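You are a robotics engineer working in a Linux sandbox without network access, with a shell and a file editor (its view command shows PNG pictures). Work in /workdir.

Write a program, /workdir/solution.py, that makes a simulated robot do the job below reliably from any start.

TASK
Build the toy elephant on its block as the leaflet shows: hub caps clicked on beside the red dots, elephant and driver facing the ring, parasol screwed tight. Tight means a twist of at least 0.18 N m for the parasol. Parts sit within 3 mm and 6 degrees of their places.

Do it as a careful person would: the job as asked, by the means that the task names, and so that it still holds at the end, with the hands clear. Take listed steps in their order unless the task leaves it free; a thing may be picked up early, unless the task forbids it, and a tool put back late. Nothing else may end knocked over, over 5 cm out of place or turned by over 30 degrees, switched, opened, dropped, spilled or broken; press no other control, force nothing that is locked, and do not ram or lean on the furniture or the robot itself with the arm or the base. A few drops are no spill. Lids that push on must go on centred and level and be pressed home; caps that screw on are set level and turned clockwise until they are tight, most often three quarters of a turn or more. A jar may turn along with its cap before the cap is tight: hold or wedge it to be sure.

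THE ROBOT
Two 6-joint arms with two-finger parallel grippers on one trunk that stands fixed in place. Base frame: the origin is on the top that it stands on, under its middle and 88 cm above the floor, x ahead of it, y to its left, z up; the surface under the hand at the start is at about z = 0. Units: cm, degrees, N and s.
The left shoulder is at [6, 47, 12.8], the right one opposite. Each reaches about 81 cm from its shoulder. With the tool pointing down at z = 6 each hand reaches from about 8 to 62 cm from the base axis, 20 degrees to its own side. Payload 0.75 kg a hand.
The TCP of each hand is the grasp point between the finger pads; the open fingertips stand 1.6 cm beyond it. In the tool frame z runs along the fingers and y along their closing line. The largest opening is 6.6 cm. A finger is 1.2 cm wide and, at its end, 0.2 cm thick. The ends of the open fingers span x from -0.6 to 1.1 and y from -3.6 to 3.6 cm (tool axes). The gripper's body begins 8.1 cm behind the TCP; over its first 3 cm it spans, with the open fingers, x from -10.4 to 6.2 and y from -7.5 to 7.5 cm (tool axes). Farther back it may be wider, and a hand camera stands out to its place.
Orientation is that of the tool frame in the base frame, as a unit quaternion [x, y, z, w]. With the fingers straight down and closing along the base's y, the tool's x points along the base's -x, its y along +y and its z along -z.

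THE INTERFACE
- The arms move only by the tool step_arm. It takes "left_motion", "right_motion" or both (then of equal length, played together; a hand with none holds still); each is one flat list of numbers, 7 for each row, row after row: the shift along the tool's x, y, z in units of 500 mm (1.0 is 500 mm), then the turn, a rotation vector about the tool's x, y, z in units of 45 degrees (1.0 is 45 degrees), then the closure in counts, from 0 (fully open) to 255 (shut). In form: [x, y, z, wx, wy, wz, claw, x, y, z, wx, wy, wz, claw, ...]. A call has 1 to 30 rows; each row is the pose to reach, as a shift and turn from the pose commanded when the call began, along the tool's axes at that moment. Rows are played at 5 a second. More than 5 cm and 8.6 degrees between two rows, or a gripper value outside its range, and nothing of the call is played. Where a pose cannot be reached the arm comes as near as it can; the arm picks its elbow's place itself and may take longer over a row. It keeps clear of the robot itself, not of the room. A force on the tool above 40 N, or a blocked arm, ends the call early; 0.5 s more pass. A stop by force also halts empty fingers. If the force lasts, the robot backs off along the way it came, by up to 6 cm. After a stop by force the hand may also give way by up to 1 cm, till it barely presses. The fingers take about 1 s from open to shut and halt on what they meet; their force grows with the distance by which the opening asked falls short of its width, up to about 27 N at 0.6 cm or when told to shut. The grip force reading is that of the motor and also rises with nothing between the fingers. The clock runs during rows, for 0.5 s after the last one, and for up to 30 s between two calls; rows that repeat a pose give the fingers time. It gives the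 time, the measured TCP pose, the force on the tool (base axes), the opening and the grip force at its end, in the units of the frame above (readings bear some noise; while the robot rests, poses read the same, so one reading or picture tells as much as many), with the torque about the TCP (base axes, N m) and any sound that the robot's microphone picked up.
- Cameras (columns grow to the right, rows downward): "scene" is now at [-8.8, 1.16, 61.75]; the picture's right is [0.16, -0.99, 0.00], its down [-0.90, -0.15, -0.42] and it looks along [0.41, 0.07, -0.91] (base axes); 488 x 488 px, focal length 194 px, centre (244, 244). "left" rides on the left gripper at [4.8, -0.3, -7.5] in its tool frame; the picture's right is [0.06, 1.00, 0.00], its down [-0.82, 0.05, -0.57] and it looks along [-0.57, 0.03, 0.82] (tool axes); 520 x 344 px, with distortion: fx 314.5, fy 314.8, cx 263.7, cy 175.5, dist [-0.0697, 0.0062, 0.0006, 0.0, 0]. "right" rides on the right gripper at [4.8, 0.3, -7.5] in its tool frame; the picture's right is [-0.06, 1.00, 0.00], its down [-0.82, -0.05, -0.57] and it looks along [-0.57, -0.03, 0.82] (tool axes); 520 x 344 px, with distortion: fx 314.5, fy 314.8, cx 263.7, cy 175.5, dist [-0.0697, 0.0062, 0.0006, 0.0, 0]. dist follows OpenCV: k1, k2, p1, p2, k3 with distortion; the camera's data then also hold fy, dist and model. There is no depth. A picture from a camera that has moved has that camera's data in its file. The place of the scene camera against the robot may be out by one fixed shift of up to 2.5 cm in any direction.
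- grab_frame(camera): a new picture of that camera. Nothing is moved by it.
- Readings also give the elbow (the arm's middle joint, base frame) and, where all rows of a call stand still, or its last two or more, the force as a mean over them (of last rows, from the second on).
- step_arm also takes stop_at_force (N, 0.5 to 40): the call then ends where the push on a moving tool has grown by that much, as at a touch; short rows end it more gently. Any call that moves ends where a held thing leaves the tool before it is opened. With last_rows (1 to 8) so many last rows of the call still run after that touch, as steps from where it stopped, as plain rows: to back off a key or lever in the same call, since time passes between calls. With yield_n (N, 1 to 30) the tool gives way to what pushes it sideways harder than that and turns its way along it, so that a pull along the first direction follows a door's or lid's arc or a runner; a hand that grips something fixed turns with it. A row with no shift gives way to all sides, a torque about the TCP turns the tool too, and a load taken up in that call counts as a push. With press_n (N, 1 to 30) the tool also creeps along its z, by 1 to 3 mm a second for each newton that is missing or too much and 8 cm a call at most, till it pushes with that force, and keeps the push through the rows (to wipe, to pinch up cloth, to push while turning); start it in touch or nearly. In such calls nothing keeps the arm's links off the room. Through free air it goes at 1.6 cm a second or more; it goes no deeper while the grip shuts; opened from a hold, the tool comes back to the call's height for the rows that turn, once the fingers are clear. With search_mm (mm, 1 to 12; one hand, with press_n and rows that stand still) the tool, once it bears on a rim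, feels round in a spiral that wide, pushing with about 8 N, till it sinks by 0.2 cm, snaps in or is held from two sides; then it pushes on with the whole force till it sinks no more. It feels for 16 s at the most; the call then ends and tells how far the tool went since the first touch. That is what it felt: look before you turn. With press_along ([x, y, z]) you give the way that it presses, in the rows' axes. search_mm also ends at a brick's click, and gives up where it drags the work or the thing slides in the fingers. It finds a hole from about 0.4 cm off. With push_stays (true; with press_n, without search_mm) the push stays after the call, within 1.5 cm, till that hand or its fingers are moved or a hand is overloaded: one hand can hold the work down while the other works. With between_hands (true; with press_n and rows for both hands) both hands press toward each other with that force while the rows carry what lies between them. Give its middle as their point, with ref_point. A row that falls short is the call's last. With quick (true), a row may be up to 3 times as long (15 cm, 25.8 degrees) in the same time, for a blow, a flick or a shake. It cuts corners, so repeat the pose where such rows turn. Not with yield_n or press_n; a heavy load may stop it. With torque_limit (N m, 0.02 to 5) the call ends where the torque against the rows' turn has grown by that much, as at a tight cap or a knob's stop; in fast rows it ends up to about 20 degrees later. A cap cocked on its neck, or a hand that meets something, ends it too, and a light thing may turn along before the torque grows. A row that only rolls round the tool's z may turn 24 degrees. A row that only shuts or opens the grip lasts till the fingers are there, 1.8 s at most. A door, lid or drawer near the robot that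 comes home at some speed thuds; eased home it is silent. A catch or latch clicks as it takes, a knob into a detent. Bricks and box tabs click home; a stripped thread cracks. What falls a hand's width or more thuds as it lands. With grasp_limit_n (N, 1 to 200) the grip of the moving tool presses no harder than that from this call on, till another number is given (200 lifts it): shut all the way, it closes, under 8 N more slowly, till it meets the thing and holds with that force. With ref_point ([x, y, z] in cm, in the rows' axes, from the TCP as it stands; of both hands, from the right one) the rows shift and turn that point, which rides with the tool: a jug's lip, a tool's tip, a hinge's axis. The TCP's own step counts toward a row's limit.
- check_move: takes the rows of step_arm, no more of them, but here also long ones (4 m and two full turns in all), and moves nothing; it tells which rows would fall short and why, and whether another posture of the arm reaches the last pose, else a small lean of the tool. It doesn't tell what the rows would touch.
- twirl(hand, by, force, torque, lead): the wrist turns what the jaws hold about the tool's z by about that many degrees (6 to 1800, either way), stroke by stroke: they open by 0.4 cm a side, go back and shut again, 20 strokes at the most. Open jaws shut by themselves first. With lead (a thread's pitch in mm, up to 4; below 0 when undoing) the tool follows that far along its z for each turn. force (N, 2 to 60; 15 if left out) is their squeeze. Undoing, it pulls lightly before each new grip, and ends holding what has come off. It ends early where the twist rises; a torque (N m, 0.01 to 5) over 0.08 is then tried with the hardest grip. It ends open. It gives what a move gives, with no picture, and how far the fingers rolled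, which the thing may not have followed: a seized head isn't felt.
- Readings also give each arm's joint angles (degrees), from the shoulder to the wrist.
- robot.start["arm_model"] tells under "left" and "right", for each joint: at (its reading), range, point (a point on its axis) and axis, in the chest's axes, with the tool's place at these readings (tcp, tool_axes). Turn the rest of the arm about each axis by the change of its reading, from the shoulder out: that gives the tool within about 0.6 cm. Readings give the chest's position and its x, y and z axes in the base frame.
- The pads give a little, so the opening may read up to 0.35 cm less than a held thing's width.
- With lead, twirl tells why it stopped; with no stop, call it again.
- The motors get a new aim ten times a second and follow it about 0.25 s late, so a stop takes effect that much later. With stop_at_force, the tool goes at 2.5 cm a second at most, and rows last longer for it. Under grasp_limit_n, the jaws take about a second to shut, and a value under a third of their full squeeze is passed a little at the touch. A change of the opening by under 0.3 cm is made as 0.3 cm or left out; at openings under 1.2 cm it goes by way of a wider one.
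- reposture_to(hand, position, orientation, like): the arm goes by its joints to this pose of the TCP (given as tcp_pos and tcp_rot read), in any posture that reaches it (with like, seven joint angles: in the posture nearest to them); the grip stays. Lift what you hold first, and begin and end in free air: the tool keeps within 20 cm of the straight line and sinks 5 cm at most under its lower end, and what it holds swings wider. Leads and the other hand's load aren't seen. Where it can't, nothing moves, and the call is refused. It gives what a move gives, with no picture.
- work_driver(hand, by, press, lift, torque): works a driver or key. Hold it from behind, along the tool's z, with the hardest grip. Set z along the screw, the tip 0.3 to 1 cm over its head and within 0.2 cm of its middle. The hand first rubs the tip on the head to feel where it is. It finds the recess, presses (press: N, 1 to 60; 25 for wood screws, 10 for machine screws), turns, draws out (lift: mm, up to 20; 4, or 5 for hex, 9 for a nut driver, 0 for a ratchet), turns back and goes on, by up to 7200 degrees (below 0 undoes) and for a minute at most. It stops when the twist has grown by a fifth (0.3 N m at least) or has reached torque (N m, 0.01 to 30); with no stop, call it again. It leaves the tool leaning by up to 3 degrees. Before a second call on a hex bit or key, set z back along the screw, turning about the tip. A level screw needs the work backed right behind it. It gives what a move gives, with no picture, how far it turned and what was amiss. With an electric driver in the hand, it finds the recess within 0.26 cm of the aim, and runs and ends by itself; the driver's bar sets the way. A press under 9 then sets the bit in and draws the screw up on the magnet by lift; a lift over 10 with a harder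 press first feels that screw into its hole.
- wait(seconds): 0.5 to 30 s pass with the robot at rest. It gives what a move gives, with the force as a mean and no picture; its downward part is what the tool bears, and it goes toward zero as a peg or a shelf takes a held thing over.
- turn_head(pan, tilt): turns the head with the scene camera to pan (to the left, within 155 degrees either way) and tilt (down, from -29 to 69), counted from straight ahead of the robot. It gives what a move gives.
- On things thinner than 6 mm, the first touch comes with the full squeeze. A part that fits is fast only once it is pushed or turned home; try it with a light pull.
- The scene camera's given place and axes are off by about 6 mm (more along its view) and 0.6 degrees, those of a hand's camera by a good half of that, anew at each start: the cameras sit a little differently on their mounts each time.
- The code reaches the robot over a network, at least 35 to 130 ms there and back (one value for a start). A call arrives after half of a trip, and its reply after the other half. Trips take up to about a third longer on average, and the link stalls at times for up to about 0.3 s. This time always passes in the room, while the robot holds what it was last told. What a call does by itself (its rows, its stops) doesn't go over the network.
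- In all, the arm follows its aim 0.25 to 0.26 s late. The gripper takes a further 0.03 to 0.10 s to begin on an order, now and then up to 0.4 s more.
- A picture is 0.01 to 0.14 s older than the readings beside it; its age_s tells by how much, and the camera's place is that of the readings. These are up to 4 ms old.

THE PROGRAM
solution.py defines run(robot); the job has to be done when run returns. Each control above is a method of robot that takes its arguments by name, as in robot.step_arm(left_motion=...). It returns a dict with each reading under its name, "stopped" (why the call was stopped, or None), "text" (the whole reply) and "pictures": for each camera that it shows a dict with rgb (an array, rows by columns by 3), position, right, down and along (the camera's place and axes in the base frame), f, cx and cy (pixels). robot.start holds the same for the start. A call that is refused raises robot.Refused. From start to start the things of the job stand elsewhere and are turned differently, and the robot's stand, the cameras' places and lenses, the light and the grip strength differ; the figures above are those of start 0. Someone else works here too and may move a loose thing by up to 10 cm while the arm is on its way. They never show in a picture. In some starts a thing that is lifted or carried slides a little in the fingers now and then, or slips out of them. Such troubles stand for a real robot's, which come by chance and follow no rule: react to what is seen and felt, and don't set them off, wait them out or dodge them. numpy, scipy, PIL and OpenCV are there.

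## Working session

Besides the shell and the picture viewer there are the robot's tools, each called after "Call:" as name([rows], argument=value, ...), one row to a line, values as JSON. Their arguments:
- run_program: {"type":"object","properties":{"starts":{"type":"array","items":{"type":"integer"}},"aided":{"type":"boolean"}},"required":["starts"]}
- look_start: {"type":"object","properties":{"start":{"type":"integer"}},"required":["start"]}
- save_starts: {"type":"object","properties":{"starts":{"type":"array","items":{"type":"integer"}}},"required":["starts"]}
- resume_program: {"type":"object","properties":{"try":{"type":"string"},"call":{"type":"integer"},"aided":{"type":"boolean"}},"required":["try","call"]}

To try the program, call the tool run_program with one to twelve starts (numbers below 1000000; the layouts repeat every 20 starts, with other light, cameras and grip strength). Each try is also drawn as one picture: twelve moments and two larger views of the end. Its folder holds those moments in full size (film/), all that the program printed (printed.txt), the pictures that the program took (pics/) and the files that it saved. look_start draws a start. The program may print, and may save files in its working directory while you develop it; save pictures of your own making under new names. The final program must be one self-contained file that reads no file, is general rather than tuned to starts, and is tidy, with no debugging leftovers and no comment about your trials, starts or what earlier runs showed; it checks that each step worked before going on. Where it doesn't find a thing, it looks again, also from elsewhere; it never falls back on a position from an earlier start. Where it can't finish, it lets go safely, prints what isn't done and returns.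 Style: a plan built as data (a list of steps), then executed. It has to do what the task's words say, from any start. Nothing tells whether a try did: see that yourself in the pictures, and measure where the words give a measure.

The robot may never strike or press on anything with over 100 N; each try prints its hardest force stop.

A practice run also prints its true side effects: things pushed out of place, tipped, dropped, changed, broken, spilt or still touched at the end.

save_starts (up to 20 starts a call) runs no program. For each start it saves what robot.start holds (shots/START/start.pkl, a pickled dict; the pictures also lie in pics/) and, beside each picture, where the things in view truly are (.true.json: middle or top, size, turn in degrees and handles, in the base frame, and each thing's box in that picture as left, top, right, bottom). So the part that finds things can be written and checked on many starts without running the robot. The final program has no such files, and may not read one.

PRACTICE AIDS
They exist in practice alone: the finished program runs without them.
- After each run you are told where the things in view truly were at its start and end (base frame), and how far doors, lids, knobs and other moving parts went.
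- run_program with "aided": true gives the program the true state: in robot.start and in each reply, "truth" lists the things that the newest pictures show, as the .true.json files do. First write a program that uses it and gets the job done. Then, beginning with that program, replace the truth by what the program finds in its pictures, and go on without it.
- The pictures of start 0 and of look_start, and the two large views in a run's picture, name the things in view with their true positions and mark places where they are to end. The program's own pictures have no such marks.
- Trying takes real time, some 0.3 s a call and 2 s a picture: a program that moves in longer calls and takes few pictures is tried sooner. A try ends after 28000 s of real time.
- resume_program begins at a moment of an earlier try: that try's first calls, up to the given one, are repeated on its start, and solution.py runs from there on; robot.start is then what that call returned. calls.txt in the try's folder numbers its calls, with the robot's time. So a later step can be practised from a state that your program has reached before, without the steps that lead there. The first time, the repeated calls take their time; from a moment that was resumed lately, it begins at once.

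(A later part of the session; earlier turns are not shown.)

```bash
cd /workdir; cat src/i_* src/j_* src/m_*
```

```text
# ---------------------------------------------------------------- ways to hold a part

# The fingers close on `middle` along the thing's y axis, turned about z by `facing`, or about x by `roll`. They
# touch it with one of the `pads` (x and z in the tool's frame), the first being best. The tool points along the
# thing's -z axis, turned likewise, and then leans about the closing line, at best by `lean`.
Pinch = namedtuple("Pinch", "middle facing width pads lean leans cost roll", defaults=[0, 0])
RIM_PADS, PADS = [(-0.05, 1.1), (0.05, 1.35)], [(0.3, 0.9), (0.3, 1.35)]
PINCHES = {
    "axle": [Pinch((0, 0, 0), 0, 4.76, RIM_PADS, -120, (-170, -80)), Pinch((0, 0, 0), 0, 4.76, RIM_PADS, 40, (30, 50))],
    "wheel": [Pinch((0, 0, 0), 0, 4.76, RIM_PADS, 60, (10, 90))],
    "cap": [Pinch((0, 0, 0.7), 0, 1.6, [(0.35, 1.33)], 60, (10, 120)),
            *(Pinch((0, 0, 0.77), 0, 1.53, [(0.35, 1.33)], 0, (0, 0), 3, roll) for roll in (90, -90))],
    "elephant": [Pinch((-0.3, 0, 5.5), facing, 4.92, [(0.3, 0.7)], 0, (-60, 60)) for facing in (0, 180)],
    "saddle": [Pinch((0, 0, -1.6), 0, 5.6, PADS, -10, (-130, 130)), Pinch((0, 0, 0), 90, 4.0, PADS[:1], 0, (-30, 30), 4)],
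    "seat": [Pinch((0, 0, 1.86), 0, 4.16, PADS, -10, (-140, 140))],
    "driver": [*(Pinch((0, 0, 0.75), facing, 1.75, [(0.3, 1.3)], 0, (-110, 110), facing / 60) for facing in (0, 180)),
               *(Pinch((0, 0, 3.55), facing, 1.4, [(0.3, 1.1)], 0, (-70, 70), 5) for facing in range(0, 360, 30))],
    "parasol": [Pinch((0, 0, 5.2), 0, 4.8, PADS, -10, (-120, 120))],
    "rest": [Pinch((1.2, y, 2.5), facing, 1.78, PADS[:1], 0, (-30, 30)) for y in (-3.4, 3.4) for facing in (0, 180)],
    "rack": [Pinch((-3.2, 0, 1.5), facing, 2.36, PADS[1:], 0, (-30, 30)) for facing in (90, 270)],
    "holder": [Pinch((0, 0, 1.3), 0, 6.0, PADS, 0, (-50, 50))],
}
Grip = namedtuple("Grip", "pose middle width cost")
Hold = namedtuple("Hold", "cost hand grip turned")
# How much wider than a thing the fingers are taken to be as they come to it.
PICK_GAP = 0.8


@lru_cache
def grips_of(thing):
    """The ways to hold a thing, each with the tool's pose in the thing's frame."""
    grips = [Grip(shift(pinch.middle) @ rz(pinch.facing) @ rx(pinch.roll) @ ry(lean) @ DOWN @ shift(-x, 0, -z),
                  np.array(pinch.middle, float), pinch.width, pinch.cost + abs(lean - pinch.lean) / 25 + 1.5 * rank)
             for pinch in PINCHES[thing.name.split()[-1]] for rank, (x, z) in enumerate(pinch.pads)
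             for lean in range(pinch.leans[0], pinch.leans[1] + 1, 10)]
    return [grip for grip in grips for balls in [np.vstack([HAND_BALLS, finger_balls(grip.width + PICK_GAP)])]
            if (thing.shape.tree.query(apply(grip.pose, balls[:, :3]))[0] > balls[:, 3]).all()]


@lru_cache
def look_alikes(thing):
    """The turns that leave a thing looking the same."""
    turns = [rz(angle) for angle in np.arange(0, 360, 360 / (thing.kind.spins or 36))]
    return np.array(turns + [rx(180) @ turned for turned in turns if thing.name.endswith("wheel")])


def passage(tools, way):
    """The poses that a tool passes at a thing: there, backed off from it, and along the thing's way out."""
    shares = np.linspace(0, 1, int(norm(way) / 2.5) + 2)[1:]
    return np.array([tools, tools @ shift(0, 0, -STAND_OFF), *(shift(way * share) @ tools for share in shares)])


def hold_costs(hand, tools, opening, way, but, least=0.12):
    """How awkward these tool poses are, with the fingers so far open, on a thing that comes or goes by some shift."""
    joints = hand.joints_to(passage(tools, way))
    costs = np.where(abs(joints - joints[0]).max((0, -1)) < 50, hand.awkwardness(joints).max(0), np.inf)
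    room = np.ones(costs.shape)
    for stage in joints:
        left = (costs < np.inf) & (room > least)
        if left.any():
            rooms = hand.clearance(stage[left], min(opening, FULL_OPENING), but=but, most=1.0, alone=True)
            room[left] = np.minimum(room[left], rooms)
    return np.where(room > least, costs + 4 * (1 - room) ** 3, np.inf)


def grip_costs(hand, thing, pose, way, gap, but):
    """The cost of each grip on a thing at some pose, for each of the thing's look-alike turns."""
    grips = grips_of(thing)
    tools = pose @ look_alikes(thing) @ np.array([grip.pose for grip in grips])[:, None]
    costs, widths = np.empty(tools.shape[:2]), np.array([grip.width for grip in grips])
    for width in set(widths):
        costs[widths == width] = hold_costs(hand, tools[widths == width], width + gap, way, [thing, *but])
    return costs


def best_hold(thing, pick_costs, place_costs=None):
    """The best hand and grip, given each hand's costs where the thing lies and where it is to go."""
    grips, holds = grips_of(thing), []
    for hand, costs in pick_costs.items():
        totals = costs.min(1) + [grip.cost for grip in grips] + (place_costs[hand].min(1) if place_costs else 0)
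        best = totals.argmin()
        holds.append(Hold(totals[best], hand, grips[best], look_alikes(thing)[costs[best].argmin()]))
    return min(holds, key=lambda hold: hold.cost)


# ---------------------------------------------------------------- taking things up and putting them down

SLIDE = spread_of(0.3, 6)
CREEP = spread_of(0.015, 0.15)
FIXTURES = ("rest", "rack", "holder")
LIFT = 4 * Z


def lane_solids():
    """The space beside the cart through which the axles, wheels and caps come."""
    return [box((-8.5, -11, -3.6), (8.5, 16, 0))]


class Handler:
    """Moves things about on the table."""

    def __init__(self, robot):
        self.scene = Scene()
        self.hands = [Hand(robot, self.scene, side) for side in SIDES]
        self.eyes = Eyes(robot, self.scene)

    def costs_at(self, thing, pose, way=LIFT, gap=PICK_GAP, but=()):
        return {hand: grip_costs(hand, thing, pose, way, gap, but) for hand in self.hands}

    def see(self, hand, thing):
        """Makes sure by a look that a thing still lies where it did."""
        slacks = {thing: spread_of(0.4, 5)}
        if thing.parent and thing.parent.name in FIXTURES:
            slacks[thing.parent] = spread_of((0.4, 0.4, 0.02), (0.1, 0.1, 3))
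        if self.eyes.look(hand, slacks).get(thing) is False:
            raise Trouble(f"the {thing.name} is not where it was")

    def watch(self, hand, observer=None):
        """Measures the held thing and all round it."""
        thing = hand.held
        if not hand.holds():
            raise Trouble(f"the {thing.name} has left the fingers")
        pads = apply(inv(thing.local), (0.3, 0, 1))
        self.scene.loosen(thing, spread_about(pads, CREEP))
        for viewer in filter(None, (hand, observer)):
            self.eyes.look(viewer, {thing: spread_about(pads, SLIDE)})
        thing.last_seen = thing.pose

    def approach(self, thing, hold):
        """Brings the open fingers round a thing."""
        hand, grip = hold.hand, hold.grip
        if hold.cost == np.inf:
            raise Trouble(f"no hand finds a grip on the {thing.name}")

        def tool(back=0.0):
            return thing.pose @ hold.turned @ grip.pose @ shift(0, 0, -back)

        hand.other.park()
        hand.travel_to(hand.joints_to(tool(STAND_OFF)), opening=hand.widest_opening(tool(2.2), grip.width, PICK_GAP, [thing]))
        self.see(hand, thing)
        hand.settle(tool(2.2), within=0.3)
        self.see(hand, thing)
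        hand.grip(hand.widest_opening(tool(), grip.width, PICK_GAP, [thing]))
        hand.settle(tool(), within=0.2, pace=0.2)
        self.see(hand, thing)
        hand.settle(tool(), within=0.13, pace=0.2)

    def grasp(self, thing, hold):
        scene, hand, grip = self.scene, hold.hand, hold.grip
        self.approach(thing, hold)
        hand.grip(0)
        if abs(hand.opening - grip.width) > 0.45:
            raise Trouble(f"the fingers missed the {thing.name}")
        scene.attach(thing, hand.tool)
        hand.held, hand.width, thing.last_seen = thing, hand.opening, thing.pose
        middle, across = apply(hold.turned, grip.middle), thing.local[1, :3]
        scene.loosen(thing, spread_about(middle, spread_of(0.1, 2.5)))
        scene.constrain(hand.tool, thing, np.r_[across, np.radians(np.cross(middle, across))],
                        -apply(thing.local, middle)[1], 0.05)
        return hand

    def pick(self, thing, hold):
        hand = self.grasp(thing, hold)
        hand.glide(shift(LIFT) @ hand.tool.pose, 0.25)
        self.watch(hand)
        return hand

    def let_go(self, hand, base=None):
        """Opens the fingers and backs off; from then on the thing rides on this base."""
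        hand.relax()
        opening = hand.widest_opening(hand.tool.pose, hand.opening, 0.4, [])
        self.scene.attach(hand.held, base)
        hand.held = None
        hand.grip(opening)
        hand.glide(hand.tool.pose @ shift(0, 0, -STAND_OFF), 0.25)

    def best_turn(self, hand, pose, way):
        """Of the held thing's look-alike turns, the one with which it best comes to a pose."""
        thing = hand.held
        costs = hold_costs(hand, pose @ look_alikes(thing) @ inv(thing.local), hand.opening, way, [], least=-0.05)
        if costs.min() == np.inf:
            raise Trouble(f"the {hand.side} hand cannot bring the {thing.name} there in this grip")
        return look_alikes(thing)[costs.argmin()]

    def put_down(self, hand, pose):
        thing = hand.held
        pose = pose @ self.best_turn(hand, pose, LIFT)
        hand.travel_to(hand.joints_to(shift(0, 0, 3) @ pose @ inv(thing.local)))
        self.watch(hand)
        hand.settle(shift(0, 0, 0.6) @ pose @ inv(thing.local), within=0.2)
        hand.glide(shift(0, 0, -0.15) @ pose @ inv(thing.local), 0.1, free=False)
        self.let_go(hand)
        pose = shift(0, 0, -apply(thing.pose, thing.shape.vertices)[:, 2].min()) @ thing.pose
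        self.scene.reset(thing, None, pose, thing.on_table(pose, 0.5, 6) + spread_of(0.05, 2))
        self.see(hand, thing)

    def free_poses(self, thing, up):
        """Poses for a thing on the table, out of the way and with room round them, the most promising first."""
        spins = thing.kind.spins if abs(up[2]) == 1 else 1
        yaws = np.arange(0, 360 / spins, 30) if spins else [0]
        places = np.array(list(product(np.arange(6, 50, 3.0), np.arange(-39, 40, 3.0), [0])))
        bodies = self.scene.obstacles(self.scene.family(thing)) + [(shape_of(lane_solids), self.scene["cart"].pose)]
        field = room_among(bodies, places + 2 * Z, 0, 20)
        field[apply(inv(self.scene["leaflet"].pose), places)[:, 0] > -10] = 0
        reaches = np.array([norm(places - shoulder * (1, 1, 0), axis=1) for shoulder in SHOULDER.values()])
        worth = np.minimum(field - thing.shape.radius, 5) - 0.4 * np.maximum(reaches - 50, 0).max(0) \
            - 0.5 * np.maximum(28 - reaches, 0).max(0)
        taken, balls = [], shape_balls(thing.shape)
        for room, k in product((1.8, 1.0), np.argsort(-worth)):
            if field[k] > 3 and all(norm(places[k] - place) > 6 for place in taken):
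                poses = [shift(places[k]) @ rz(yaw) @ thing.resting(up) for yaw in yaws]
                poses = [pose for pose in poses if room_among(bodies, apply(pose, balls[:, :3]), 0, 3).min() > room]
                if poses:
                    taken.append(places[k])
                    yield poses

    def set_aside(self, hand):
        """Puts the held thing down at the first free place to which the hand can bring it."""
        thing = hand.held
        for up, drop in product([*thing.kind.ups, thing.pose[2, :3]], (0, 0.4, 1.0)):
            for pose in chain(*islice(self.free_poses(thing, up), 8)):
                tools = shift(0, 0, drop) @ pose @ look_alikes(thing) @ inv(thing.local)
                if hold_costs(hand, tools, hand.opening + PICK_GAP, LIFT, []).min() < 12:
                    return self.put_down(hand, shift(0, 0, drop) @ pose)
        raise Trouble(f"there is no place to put the {thing.name} down")

    def plan_relay(self, thing, pick_costs, place_costs):
        """Where to put a thing down so that it can be taken anew: the cost, the first hold, and the pose."""
        best = (np.inf, None, None)
        for rank, up in enumerate(thing.kind.ups):
            for count, poses in enumerate(islice(self.free_poses(thing, up), 14)):
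                for pose in poses:
                    costs = self.costs_at(thing, pose)
                    first = best_hold(thing, pick_costs, costs)
                    option = (first.cost + best_hold(thing, costs, place_costs).cost + 2 * rank, first, pose)
                    best = min(best, option, key=lambda option: option[0])
                if best[0] < 2 + count + 2 * rank:
                    return best
        return best

    def relay(self, thing, place_costs, unless=np.inf):
        """Puts a thing down where it can be taken in a good grip, unless that costs too much."""
        cost, hold, pose = self.plan_relay(thing, self.costs_at(thing, thing.pose), place_costs)
        if cost == unless == np.inf:
            raise Trouble(f"no hand finds a way to move the {thing.name}")
        if cost < unless:
            self.put_down(self.pick(thing, hold), pose)

    def slide_aside(self, fixture, middles, radii):
        """Slides a fixture just clear of these balls, and never far from where it was found."""
        family = self.scene.family(fixture)
        others = self.scene.obstacles(family)
        own = np.vstack([apply(member.pose, shape_balls(member.shape)[:, :3]) for member in family])
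        for length, way in product((1.5, 2.2, 2.9, 3.6, 4.2), np.c_[circle(16), np.zeros(16)]):
            move = shift(length * way - fixture.slid)
            if room_among([(member.shape, move @ member.pose) for member in family], middles, radii, 1).min() > 0.7 \
                    and room_among(others, apply(move, own), 0, 1).min() > 0.7:
                hold = best_hold(fixture, self.costs_at(fixture, fixture.pose, move[:3, 3], but=family))
                if hold.cost < np.inf:
                    hand, fixture.slid = self.grasp(fixture, hold), length * way
                    hand.glide(move @ hand.tool.pose, 0.15, free=False)
                    self.let_go(hand)
                    self.scene.loosen(fixture, spread_of((0.2, 0.2, 0.1), (1, 1, 2)))
                    return self.see(hand, fixture)
        raise Trouble(f"the {fixture.name} cannot be slid out of the way")


# ---------------------------------------------------------------- the plan

PLAN = [
    *(Step(f"{end} axle", "cart", shift(4.42 * sign, 3.7, -1.35) @ rx(90), -Y, 8.35, (0, 0, 8.87), gap=-0.4, proud=0.8)
      for end, sign in ENDS.items()),
    *(Step(f"{end} wheel", f"{end} axle", shift(0, 0, 7.42), -Z, 1.95, (0, 0, -0.5), backed=True, proud=0.4)
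      for end in ENDS),
    *(Step(f"{end} cap", f"{end} axle", shift(0, 0, 7.97), -Z, 0.9, (0, 0, 0), backed=True, finish="click")
      for end in ENDS),
    Step("elephant", "cart", shift(0.19, 0, 0), -Z, 0.5, (0, 0, -0.5)),
    Step("saddle", "elephant", shift(0, 0, 7.83), -Z, 1.52, (0, 0, 0)),
    Step("seat", "elephant", shift(0, 0, 8.1), -Z, 1.25, (0, 0, 0)),
    Step("driver", "elephant", shift(-4.83, 0, 8.4), -Z, 0.68, (0, 0, 0), keyed=True),
    Step("parasol", "elephant", shift(0, 0, 8.45), -Z, 0.91, (0, 0, 0), proud=0.58, finish="screw"),
]


def run(robot):
    undone = Builder(robot, PLAN).build()
    print(f"Not done: {', '.join(undone)}." if undone else "The toy elephant is built.")
```

```bash
cd /workdir; cat src/k_* src/l_*
```

```text
# ---------------------------------------------------------------- fitting the parts

# A part goes to `seat` on `base`, the last `travel` cm along `way` (both in the base's frame); `tip` enters first.
# The fingers need `gap` more room than the part there. With `backed`, the other hand holds the base against the
# push. Once let go, the part may stand `proud` by so much; `finish` tells how it is made fast. A `keyed` part looks
# nearly round but goes on only the right way round.
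Step = namedtuple("Step", "part base seat way travel tip gap backed proud finish keyed",
                  defaults=[0.0, False, 0.25, None, False])
Misfit = namedtuple("Misfit", "left aside turned")
CART_PLAY = spread_of((0.06, 0.06, 0.01), (0.1, 0.1, 0.7))
HOVER, NEARLY = 0.9, 0.3
FINGERTIPS = np.array(list(product((-0.15, 0.85), (-0.15, 0.15), [1.6])))
TIGHT = 0.21  # N m over what it takes to turn the parasol while it runs freely


class Fitter(Handler):
    """Puts parts in their places."""

    def __init__(self, robot, plan):
        super().__init__(robot)
        self.steps = {step.part: step for step in plan}

    def is_on(self, step):
        part = self.scene[step.part]
        return part.found and part.parent is self.scene[step.base]

    def base_pose(self, step):
        """Where a step's base is, or will be once it is fitted and pushed home itself."""
        below = self.steps.get(step.base)
        if below and not self.is_on(below):
            return self.seat_pose(below)
        return shift(self.misfit(below).left * self.way_in(below) if step.backed else 0) @ self.scene[step.base].pose

    def seat_pose(self, step, left=0.0):
        return self.base_pose(step) @ shift(-step.way * left) @ step.seat

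    def way_in(self, step):
        return self.base_pose(step)[:3, :3] @ step.way

    def way_out(self, step):
        return -(step.travel + HOVER) * self.way_in(step)

    def misfit(self, step, point=(0, 0, 0)):
        """How far a part has yet to go, how a point of it lies off that line, and by how much it is turned."""
        part, seat = self.scene[step.part], self.scene[step.base].pose @ step.seat
        pose = max((inv(seat) @ part.pose @ turned for turned in look_alikes(part)), key=np.trace)
        off, way = apply(pose, point) - point, step.way @ step.seat[:3, :3]
        aside = seat[:3, :3] @ (off - way * (off @ way))
        return Misfit(-off @ way, aside, norm(twist_of(pose)[3:5 + bool(part.kind.spins)]))

    def place_costs(self, step):
        return self.costs_at(self.scene[step.part], self.seat_pose(step, NEARLY), self.way_out(step), step.gap)

    def clear_way(self, part, pose, way, gap, stays=None):
        """Moves aside what hinders the hand that takes a part to or from a pose."""
        scene = self.scene
        loose = [thing for thing in scene.things.values() if thing.found and thing.parent is None
                 and thing.name not in STEADY and thing not in (part, stays)]
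        hold = best_hold(part, self.costs_at(part, pose, way, gap, list(chain(*map(scene.family, loose)))))
        if hold.cost == np.inf:
            raise Trouble(f"no hand reaches the {part.name} or its place")
        plain = best_hold(part, self.costs_at(part, pose, way, gap))
        hold = plain if plain.cost < hold.cost + 2 else hold
        tool = pose @ hold.turned @ hold.grip.pose
        tools = np.array([shift(way * share) @ tool for share in np.linspace(0, 1, 16)])
        middles, radii = hold.hand.balls(hold.hand.joints_to(tools), hold.grip.width + PICK_GAP, (part, inv(hold.grip.pose)))
        for thing in loose:
            bodies = [(member.shape, member.pose) for member in scene.family(thing) if member is not part]
            if room_among(bodies, middles, radii, 1).min() < 0.25:
                if thing.name in FIXTURES:
                    self.slide_aside(thing, middles, radii)
                else:
                    self.relay(thing, self.place_costs(self.steps[thing.name]))

    def withdraw(self, hand, step):
        """Tries the held part with a light pull and, if it comes, draws it off its base; tells whether it came."""
        before = self.misfit(step).left
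        hand.glide(shift(-1.1 * self.way_in(step)) @ hand.tool.pose, 0.15)
        self.scene.loosen(self.scene["cart"], CART_PLAY * 4)
        self.watch(hand)
        left = self.misfit(step).left
        if left < before + 0.35:
            return False
        if left < step.travel + HOVER:
            hand.glide(shift(self.way_out(step) + left * self.way_in(step)) @ hand.tool.pose, 0.2)
        return True

    def fetch(self, step):
        """Takes a part in a grip with which it can be fitted, and with its way free; gives the hand."""
        part = self.scene[step.part]
        self.clear_way(part, self.seat_pose(step, NEARLY), self.way_out(step), step.gap)
        place_costs = self.place_costs(step)
        if self.is_on(step):
            pick_costs = self.costs_at(part, part.pose, self.way_out(step), step.gap)
            hand = self.grasp(part, best_hold(part, pick_costs, place_costs))
            if not self.withdraw(hand, step):
                raise Trouble(f"the {part.name} does not come off")
            return hand
        if step.keyed:
            self.eyes.study(part)
        if best_hold(part, self.costs_at(part, part.pose)).cost == np.inf:
            self.clear_way(part, part.pose, LIFT, PICK_GAP, stays=part.parent)
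        hold = best_hold(part, self.costs_at(part, part.pose), place_costs)
        if hold.cost > best_hold(part, place_costs).cost + 6:
            self.relay(part, place_costs, unless=hold.cost - 5)
            hold = best_hold(part, self.costs_at(part, part.pose), place_costs)
        return self.pick(part, hold)

    def brace(self, hand, step):
        """Sets a hand's shut fingertips behind a fitted axle's hub; gives a function that pushes there."""
        axle, way = self.scene[step.part], self.way_in(step)
        grid = np.array(list(product(range(-40, 41, 20), range(30, 71, 10), range(-90, 91, 45))))
        turns = [rz(heading(way) + aside) @ ry(-lean) @ DOWN @ rz(spin) for aside, lean, spin in grid]

        def tool(turned, left):
            reach = FINGERTIPS @ (way @ turned[:3, :3])
            touch = FINGERTIPS[reach > reach.max() - 0.05].mean(0)
            return shift(apply(self.seat_pose(step, left), (0, 0, -0.5))) @ turned @ shift(-touch)

        joints = hand.joints_to(np.array([[tool(turned, left) for turned in turns] for left in (0, 0.6, 4)]))
        room = np.min([hand.clearance(joints[0], 0, but=list(self.scene.things.values()), most=4) - 2,
                       2.5 * hand.clearance(joints[0], 0, but=[axle], alone=True),
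                       2.5 * hand.clearance(joints[1], 0, alone=True),
                       hand.clearance(joints[2], FULL_OPENING, most=1.5)], 0)
        costs = hand.awkwardness(joints).max(0) + abs(grid - (0, 50, 0)) @ (0.08, 0.04, 0.02)
        costs += np.where(room > 0.3, 4 * np.maximum(1.5 - room, 0), np.inf)
        if costs.min() == np.inf:
            raise Trouble(f"the {hand.side} hand cannot get behind the {axle.name}")
        turned = turns[costs.argmin()]
        self.scene.loosen(axle, spread_of((0.02, 0.02, 0.5), 0.2))
        hand.travel_to(hand.joints_to(tool(turned, max(self.misfit(step).left, 0) + 4)), opening=FULL_OPENING)
        self.see(hand, axle)
        nearer = np.array([tool(turned, self.misfit(step).left + gap) for gap in (4, 2.8, 2, 1.2)])
        rooms = hand.clearance(hand.joints_to(nearer), most=1.0, alone=True)
        hand.settle(nearer[np.count_nonzero(np.minimum.accumulate(rooms[1:]) > 0.6)], within=0.2)
        self.see(hand, axle)
        hand.grip(0)
        hand.settle(tool(turned, self.misfit(step).left + 0.8), within=0.2)
        hand.glide(tool(turned, -0.1), 0.12, free=False, force=way * 2)
        depth = (tool(turned, 0) - hand.tool.pose)[:3, 3] @ way
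        if depth > 0.6:
            raise Trouble(f"the {axle.name} does not go home")
        if hand.error_at(tool(turned, depth), FINGERTIPS[0])[0] > 0.25:
            hand.settle(tool(turned, depth + 0.4), within=0.15, pace=0.15)

        def back(force):
            hand.glide(tool(turned, depth), 0.12, free=False, force=way * force)
            self.scene.loosen(self.scene["cart"], CART_PLAY * 4)

        back(4)
        spin = rz(heading((inv(step.seat) @ axle.local)[:, 0]))
        self.scene.reset(axle, axle.parent, step.seat @ spin, spread_about((0, 0, 3.7), spread_of(0.04, (0.6, 0.6, 0))))
        return back

    def unbrace(self, hand, step):
        hand.relax()
        hand.glide(shift(-2.5 * self.way_in(step)) @ hand.tool.pose, 0.25)
        hand.grip(FULL_OPENING)
        self.scene.loosen(self.scene["cart"], CART_PLAY)
        self.eyes.look(hand)

    def mate(self, hand, step):
        """Brings the held part to its place and pushes it on."""
        part, base = hand.held, self.scene[step.base]
        turned = self.best_turn(hand, self.seat_pose(step, NEARLY), self.way_out(step))
        back, observer, aside = None, None, np.zeros(3)

        def tool(left):
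            return shift(aside) @ self.seat_pose(step, left) @ turned @ inv(part.local)

        def line_up(left, within, pace):
            hand.settle(tool(left), apply(part.local @ inv(turned), step.tip), within, pace)
            self.watch(hand, observer)

        def push(left, force=0.0):
            hand.glide(tool(max(left, -0.15)), 0.12, free=False, force=self.way_in(step) * force)
            self.scene.loosen(self.scene["cart"], CART_PLAY)
            self.watch(hand, observer)
            return self.misfit(step).left

        def enter(offsets):
            """Pushes the tip in; if it butts on the rim, slides it to these offsets round the spot."""
            aside[:] = 0
            line_up(step.travel + 0.3, 0.08, 0.15)
            if norm(self.misfit(step, step.tip).aside) > 0.15:
                line_up(step.travel + 0.3, 0.08, 0.15)
            stall = push(step.travel - 0.6)
            if stall < step.travel - 0.25:
                return True
            middle = -self.misfit(step, step.tip).aside
            for offset in offsets:
                aside[:] = middle + self.seat_pose(step)[:3, :2] @ offset
                if push(stall - 0.45) < stall - 0.27:
                    aside[:] = self.misfit(step, step.tip).aside
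                    return True
            return False

        hand.travel_to(hand.joints_to(shift(0, 0, 1.5) @ tool(step.travel + HOVER)), 1.2)
        self.watch(hand)
        if step.backed:
            back = self.brace(hand.other, self.steps[step.base])
            self.watch(hand)
        line_up(step.travel + 0.8, 0.2, 0.3)
        for size in (0.2 * step.backed, 0.2, 0.33):
            if enter([(0, 0), *size * circle(int(32 * size))] if size else []):
                break
            if step.travel < 1.6 and not step.backed and not observer:
                entry = apply(self.seat_pose(step, step.travel), step.tip)
                observer = self.eyes.go_and_see(entry, 19, 35, unit(entry - hand.camera.pose[:3, 3]), [part, base])
        else:
            raise Trouble(f"the {part.name} does not go in")
        for left in np.arange(step.travel - 4.8, -4.4, -4.2):
            push(left)
        if step.finish == "click":
            for force in (6, 10, 14, 17, 20):
                if "snap" not in self.scene.sounds:
                    back(force + 4)
                    push(self.misfit(step).left - 0.1, force)
            if "snap" not in self.scene.sounds:
                back(0)
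                if self.withdraw(hand, step):
                    raise Trouble(f"the {part.name} does not click on")

    def plan_strokes(self, part):
        """The hold, and the arc from there in degrees, with which a hand best turns a part clockwise."""
        grips, turns, options = grips_of(part), look_alikes(part), []
        for hand, costs in self.costs_at(part, part.pose, Z, 1.2).items():
            for count in range(2, 11, 2):
                worst = np.max([np.roll(costs, k, 1) for k in range(count + 1)], 0)
                totals = worst + 2 * np.array([[grip.cost] for grip in grips]) + 24 / count
                grip, first = np.unravel_index(totals.argmin(), totals.shape)
                options.append((Hold(totals.min(), hand, grips[grip], turns[first]), 10 * count))
        return min(options, key=lambda option: option[0].cost)

    def screw(self, step):
        """Turns a part that stands on its thread, stroke by stroke, until it is tight."""
        part = self.scene[step.part]
        hold, arc = self.plan_strokes(part)
        hand, spin, twists = hold.hand, rz(heading(part.local[:, 0])) @ hold.turned, []

        def stroke(*span):
            seat = self.seat_pose(step, self.misfit(step).left) @ spin
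            return hand.joints_to(np.array([seat @ rz(-angle) @ hold.grip.pose for angle in range(*span)]))

        def turn_on(angle):
            """Turns by 20 degrees, and tells how much harder that went than the free run."""
            if not hand.follow(stroke(angle + 2, angle + 21, 2), 0.6, free=False, force=-3 * Z):
                raise Trouble(f"the {hand.side} hand was stopped as it turned the {part.name}")
            axis = hand.tool.pose[:3, 2]
            twists.append(hand.torque @ axis / axis[2])
            return twists[-1] - (np.median(twists) if len(twists) > 8 else min(*twists, 0.2))

        self.approach(part, hold)
        for _ in range(2200 // arc):
            hand.settle(hand.pose_at(stroke(1)[0]), within=0.12)
            hand.grip(0)
            if abs(hand.opening - hold.grip.width) > 0.45:
                raise Trouble(f"the fingers missed the {part.name}")
            tight = any(turn_on(angle) > TIGHT and self.misfit(step).left < 0.22 for angle in range(0, arc, 20))
            hand.relax()
            hand.grip(FULL_OPENING)
            self.scene.loosen(self.scene["cart"], CART_PLAY)
            self.scene.loosen(part, spread_of((0.02, 0.02, 0.06), (0.3, 0.3, 0)))
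            if tight:
                return hand.glide(hand.tool.pose @ shift(0, 0, -STAND_OFF), 0.25)
            hand.follow(stroke(arc, -1, -2))
            self.see(hand, part)
        raise Trouble(f"the {part.name} does not get tight")


# ---------------------------------------------------------------- carrying out a plan

TRIES = 5


class Builder(Fitter):
    """Works through the steps in their order, checks each, and makes good what goes wrong."""

    def __init__(self, robot, plan):
        super().__init__(robot, plan)
        self.done = set()

    def sits(self, step, proud=0.25):
        left, aside, turned = self.misfit(step)
        return self.is_on(step) and left < proud and norm(aside) < 0.3 and turned < 6

    def inspect(self, step):
        """Looks at a fitted part from its side; one that is gone counts as lost."""
        part = self.scene[step.part]
        hand = self.eyes.go_and_see(part.middle, 17 + part.shape.radius, 45, self.way_in(step), self.scene.family(part))
        self.scene.loosen(part, spread_of((0.03, 0.03, 0.1), (0.5, 0.5, 2)))
        part.confirmed = not hand or self.eyes.look(hand, {part: SLIDE}).get(part) is not False
        if not part.confirmed:
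            self.done -= {member.name for member in self.scene.family(part)}
            self.scene.forget(part)

    def take_stock(self):
        """Looks again at all that is in doubt; gives the next step, if there is one."""
        self.eyes.survey()
        for step in self.steps.values():
            if self.is_on(step) and not self.scene[step.part].confirmed:
                self.inspect(step)
                if not self.is_on(step):
                    self.eyes.survey()
        return next((step for step in self.steps.values() if step.part not in self.done), None)

    def leave(self, hand, step):
        """Lets go of a part that holds on its base."""
        if step.finish == "click":
            self.done.add(step.part)
        self.let_go(hand, self.scene[step.base])

    def carry_out(self, step):
        part, self.scene.sounds = self.scene[step.part], ""
        if step.finish == "click" or not self.sits(step, step.proud):
            hand = self.fetch(step)
            self.mate(hand, step)
            self.leave(hand, step)
            if step.backed:
                self.unbrace(hand.other, self.steps[step.base])
            self.scene.loosen(part, spread_of(0.08, 1))
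            if not self.eyes.look(hand, {part: SLIDE}).get(part) or not self.sits(step, step.proud):
                self.inspect(step)
            if not self.sits(step, step.proud) and step.part not in self.done:
                raise Trouble(f"the {part.name} does not sit in its place")
        if step.finish == "screw":
            self.screw(step)
        self.done.add(step.part)
        for hand in self.hands:
            hand.mishaps.clear()

    def note_loss(self, hand):
        """Takes a thing that has left the fingers to be on its base, back where it came from, or lost."""
        scene, thing = self.scene, hand.held
        step, nest = self.steps[thing.name], NESTS.get(thing.name)
        hand.held, thing.confirmed = None, False
        for pose in (thing.last_seen, thing.pose):
            scene.reset(thing, None, pose, SLIDE)
            left, aside, _ = self.misfit(step)
            left *= self.way_in(step)[2] > -0.9
            if norm(aside) < 0.6 and left < step.travel:
                return scene.reset(thing, scene[step.base], shift(-step.way * left) @ step.seat, spread_of(0.15, 2))
            if nest and norm((pose - scene[nest[0]].pose @ nest[1])[:2, 3]) < 2.5:
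                return scene.reset(thing, scene[nest[0]], nest[1], 4 * spread_of(*nest[2:]))
        scene.forget(thing)

    def free_hands(self):
        """Gets both hands empty and out of the work."""
        for hand in self.hands:
            if hand.held and hand.held.name in FIXTURES:
                self.let_go(hand)
            if hand.holds():
                step = self.steps[hand.held.name]
                left, aside, _ = self.misfit(step, step.tip)
                if left < step.travel + HOVER / 2 and norm(aside) < 1.5 and not self.withdraw(hand, step):
                    self.leave(hand, step)
            if hand.held and not hand.holds():
                self.note_loss(hand)
        for hand in sorted(self.hands, key=Hand.holds):
            if hand.held:
                self.set_aside(hand)
            hand.retreat()

    def doubt(self, step):
        """Marks a part and its fixture to be looked at again, and the hands' postures to be avoided."""
        for hand in self.hands:
            hand.mishaps.append(hand.joints)
        part = self.scene[step.part]
        part.confirmed = False
        if part.parent in map(self.scene.__getitem__, FIXTURES):
            part.parent.confirmed = False

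    def look_over(self):
        """Tells whether all the parts are still there."""
        for step in self.steps.values():
            if self.is_on(step):
                self.inspect(step)
        return len(self.done) == len(self.steps)

    def build(self):
        """Tells what is not done in the end."""
        step, setbacks = None, Counter()
        for hand in self.hands:
            hand.take_aim()
        while max(setbacks.values(), default=0) < TRIES:
            try:
                self.free_hands()
                step = self.take_stock()
                if step:
                    self.carry_out(step)
                elif self.look_over():
                    break
            except Trouble as trouble:
                print(f"Setback: {trouble}.")
                setbacks[step and step.part] += 1
                if step:
                    self.doubt(step)
        with suppress(Trouble):
            self.free_hands()
        return [name for name, step in self.steps.items() if name not in self.done or not self.sits(step, 0.3)]
```

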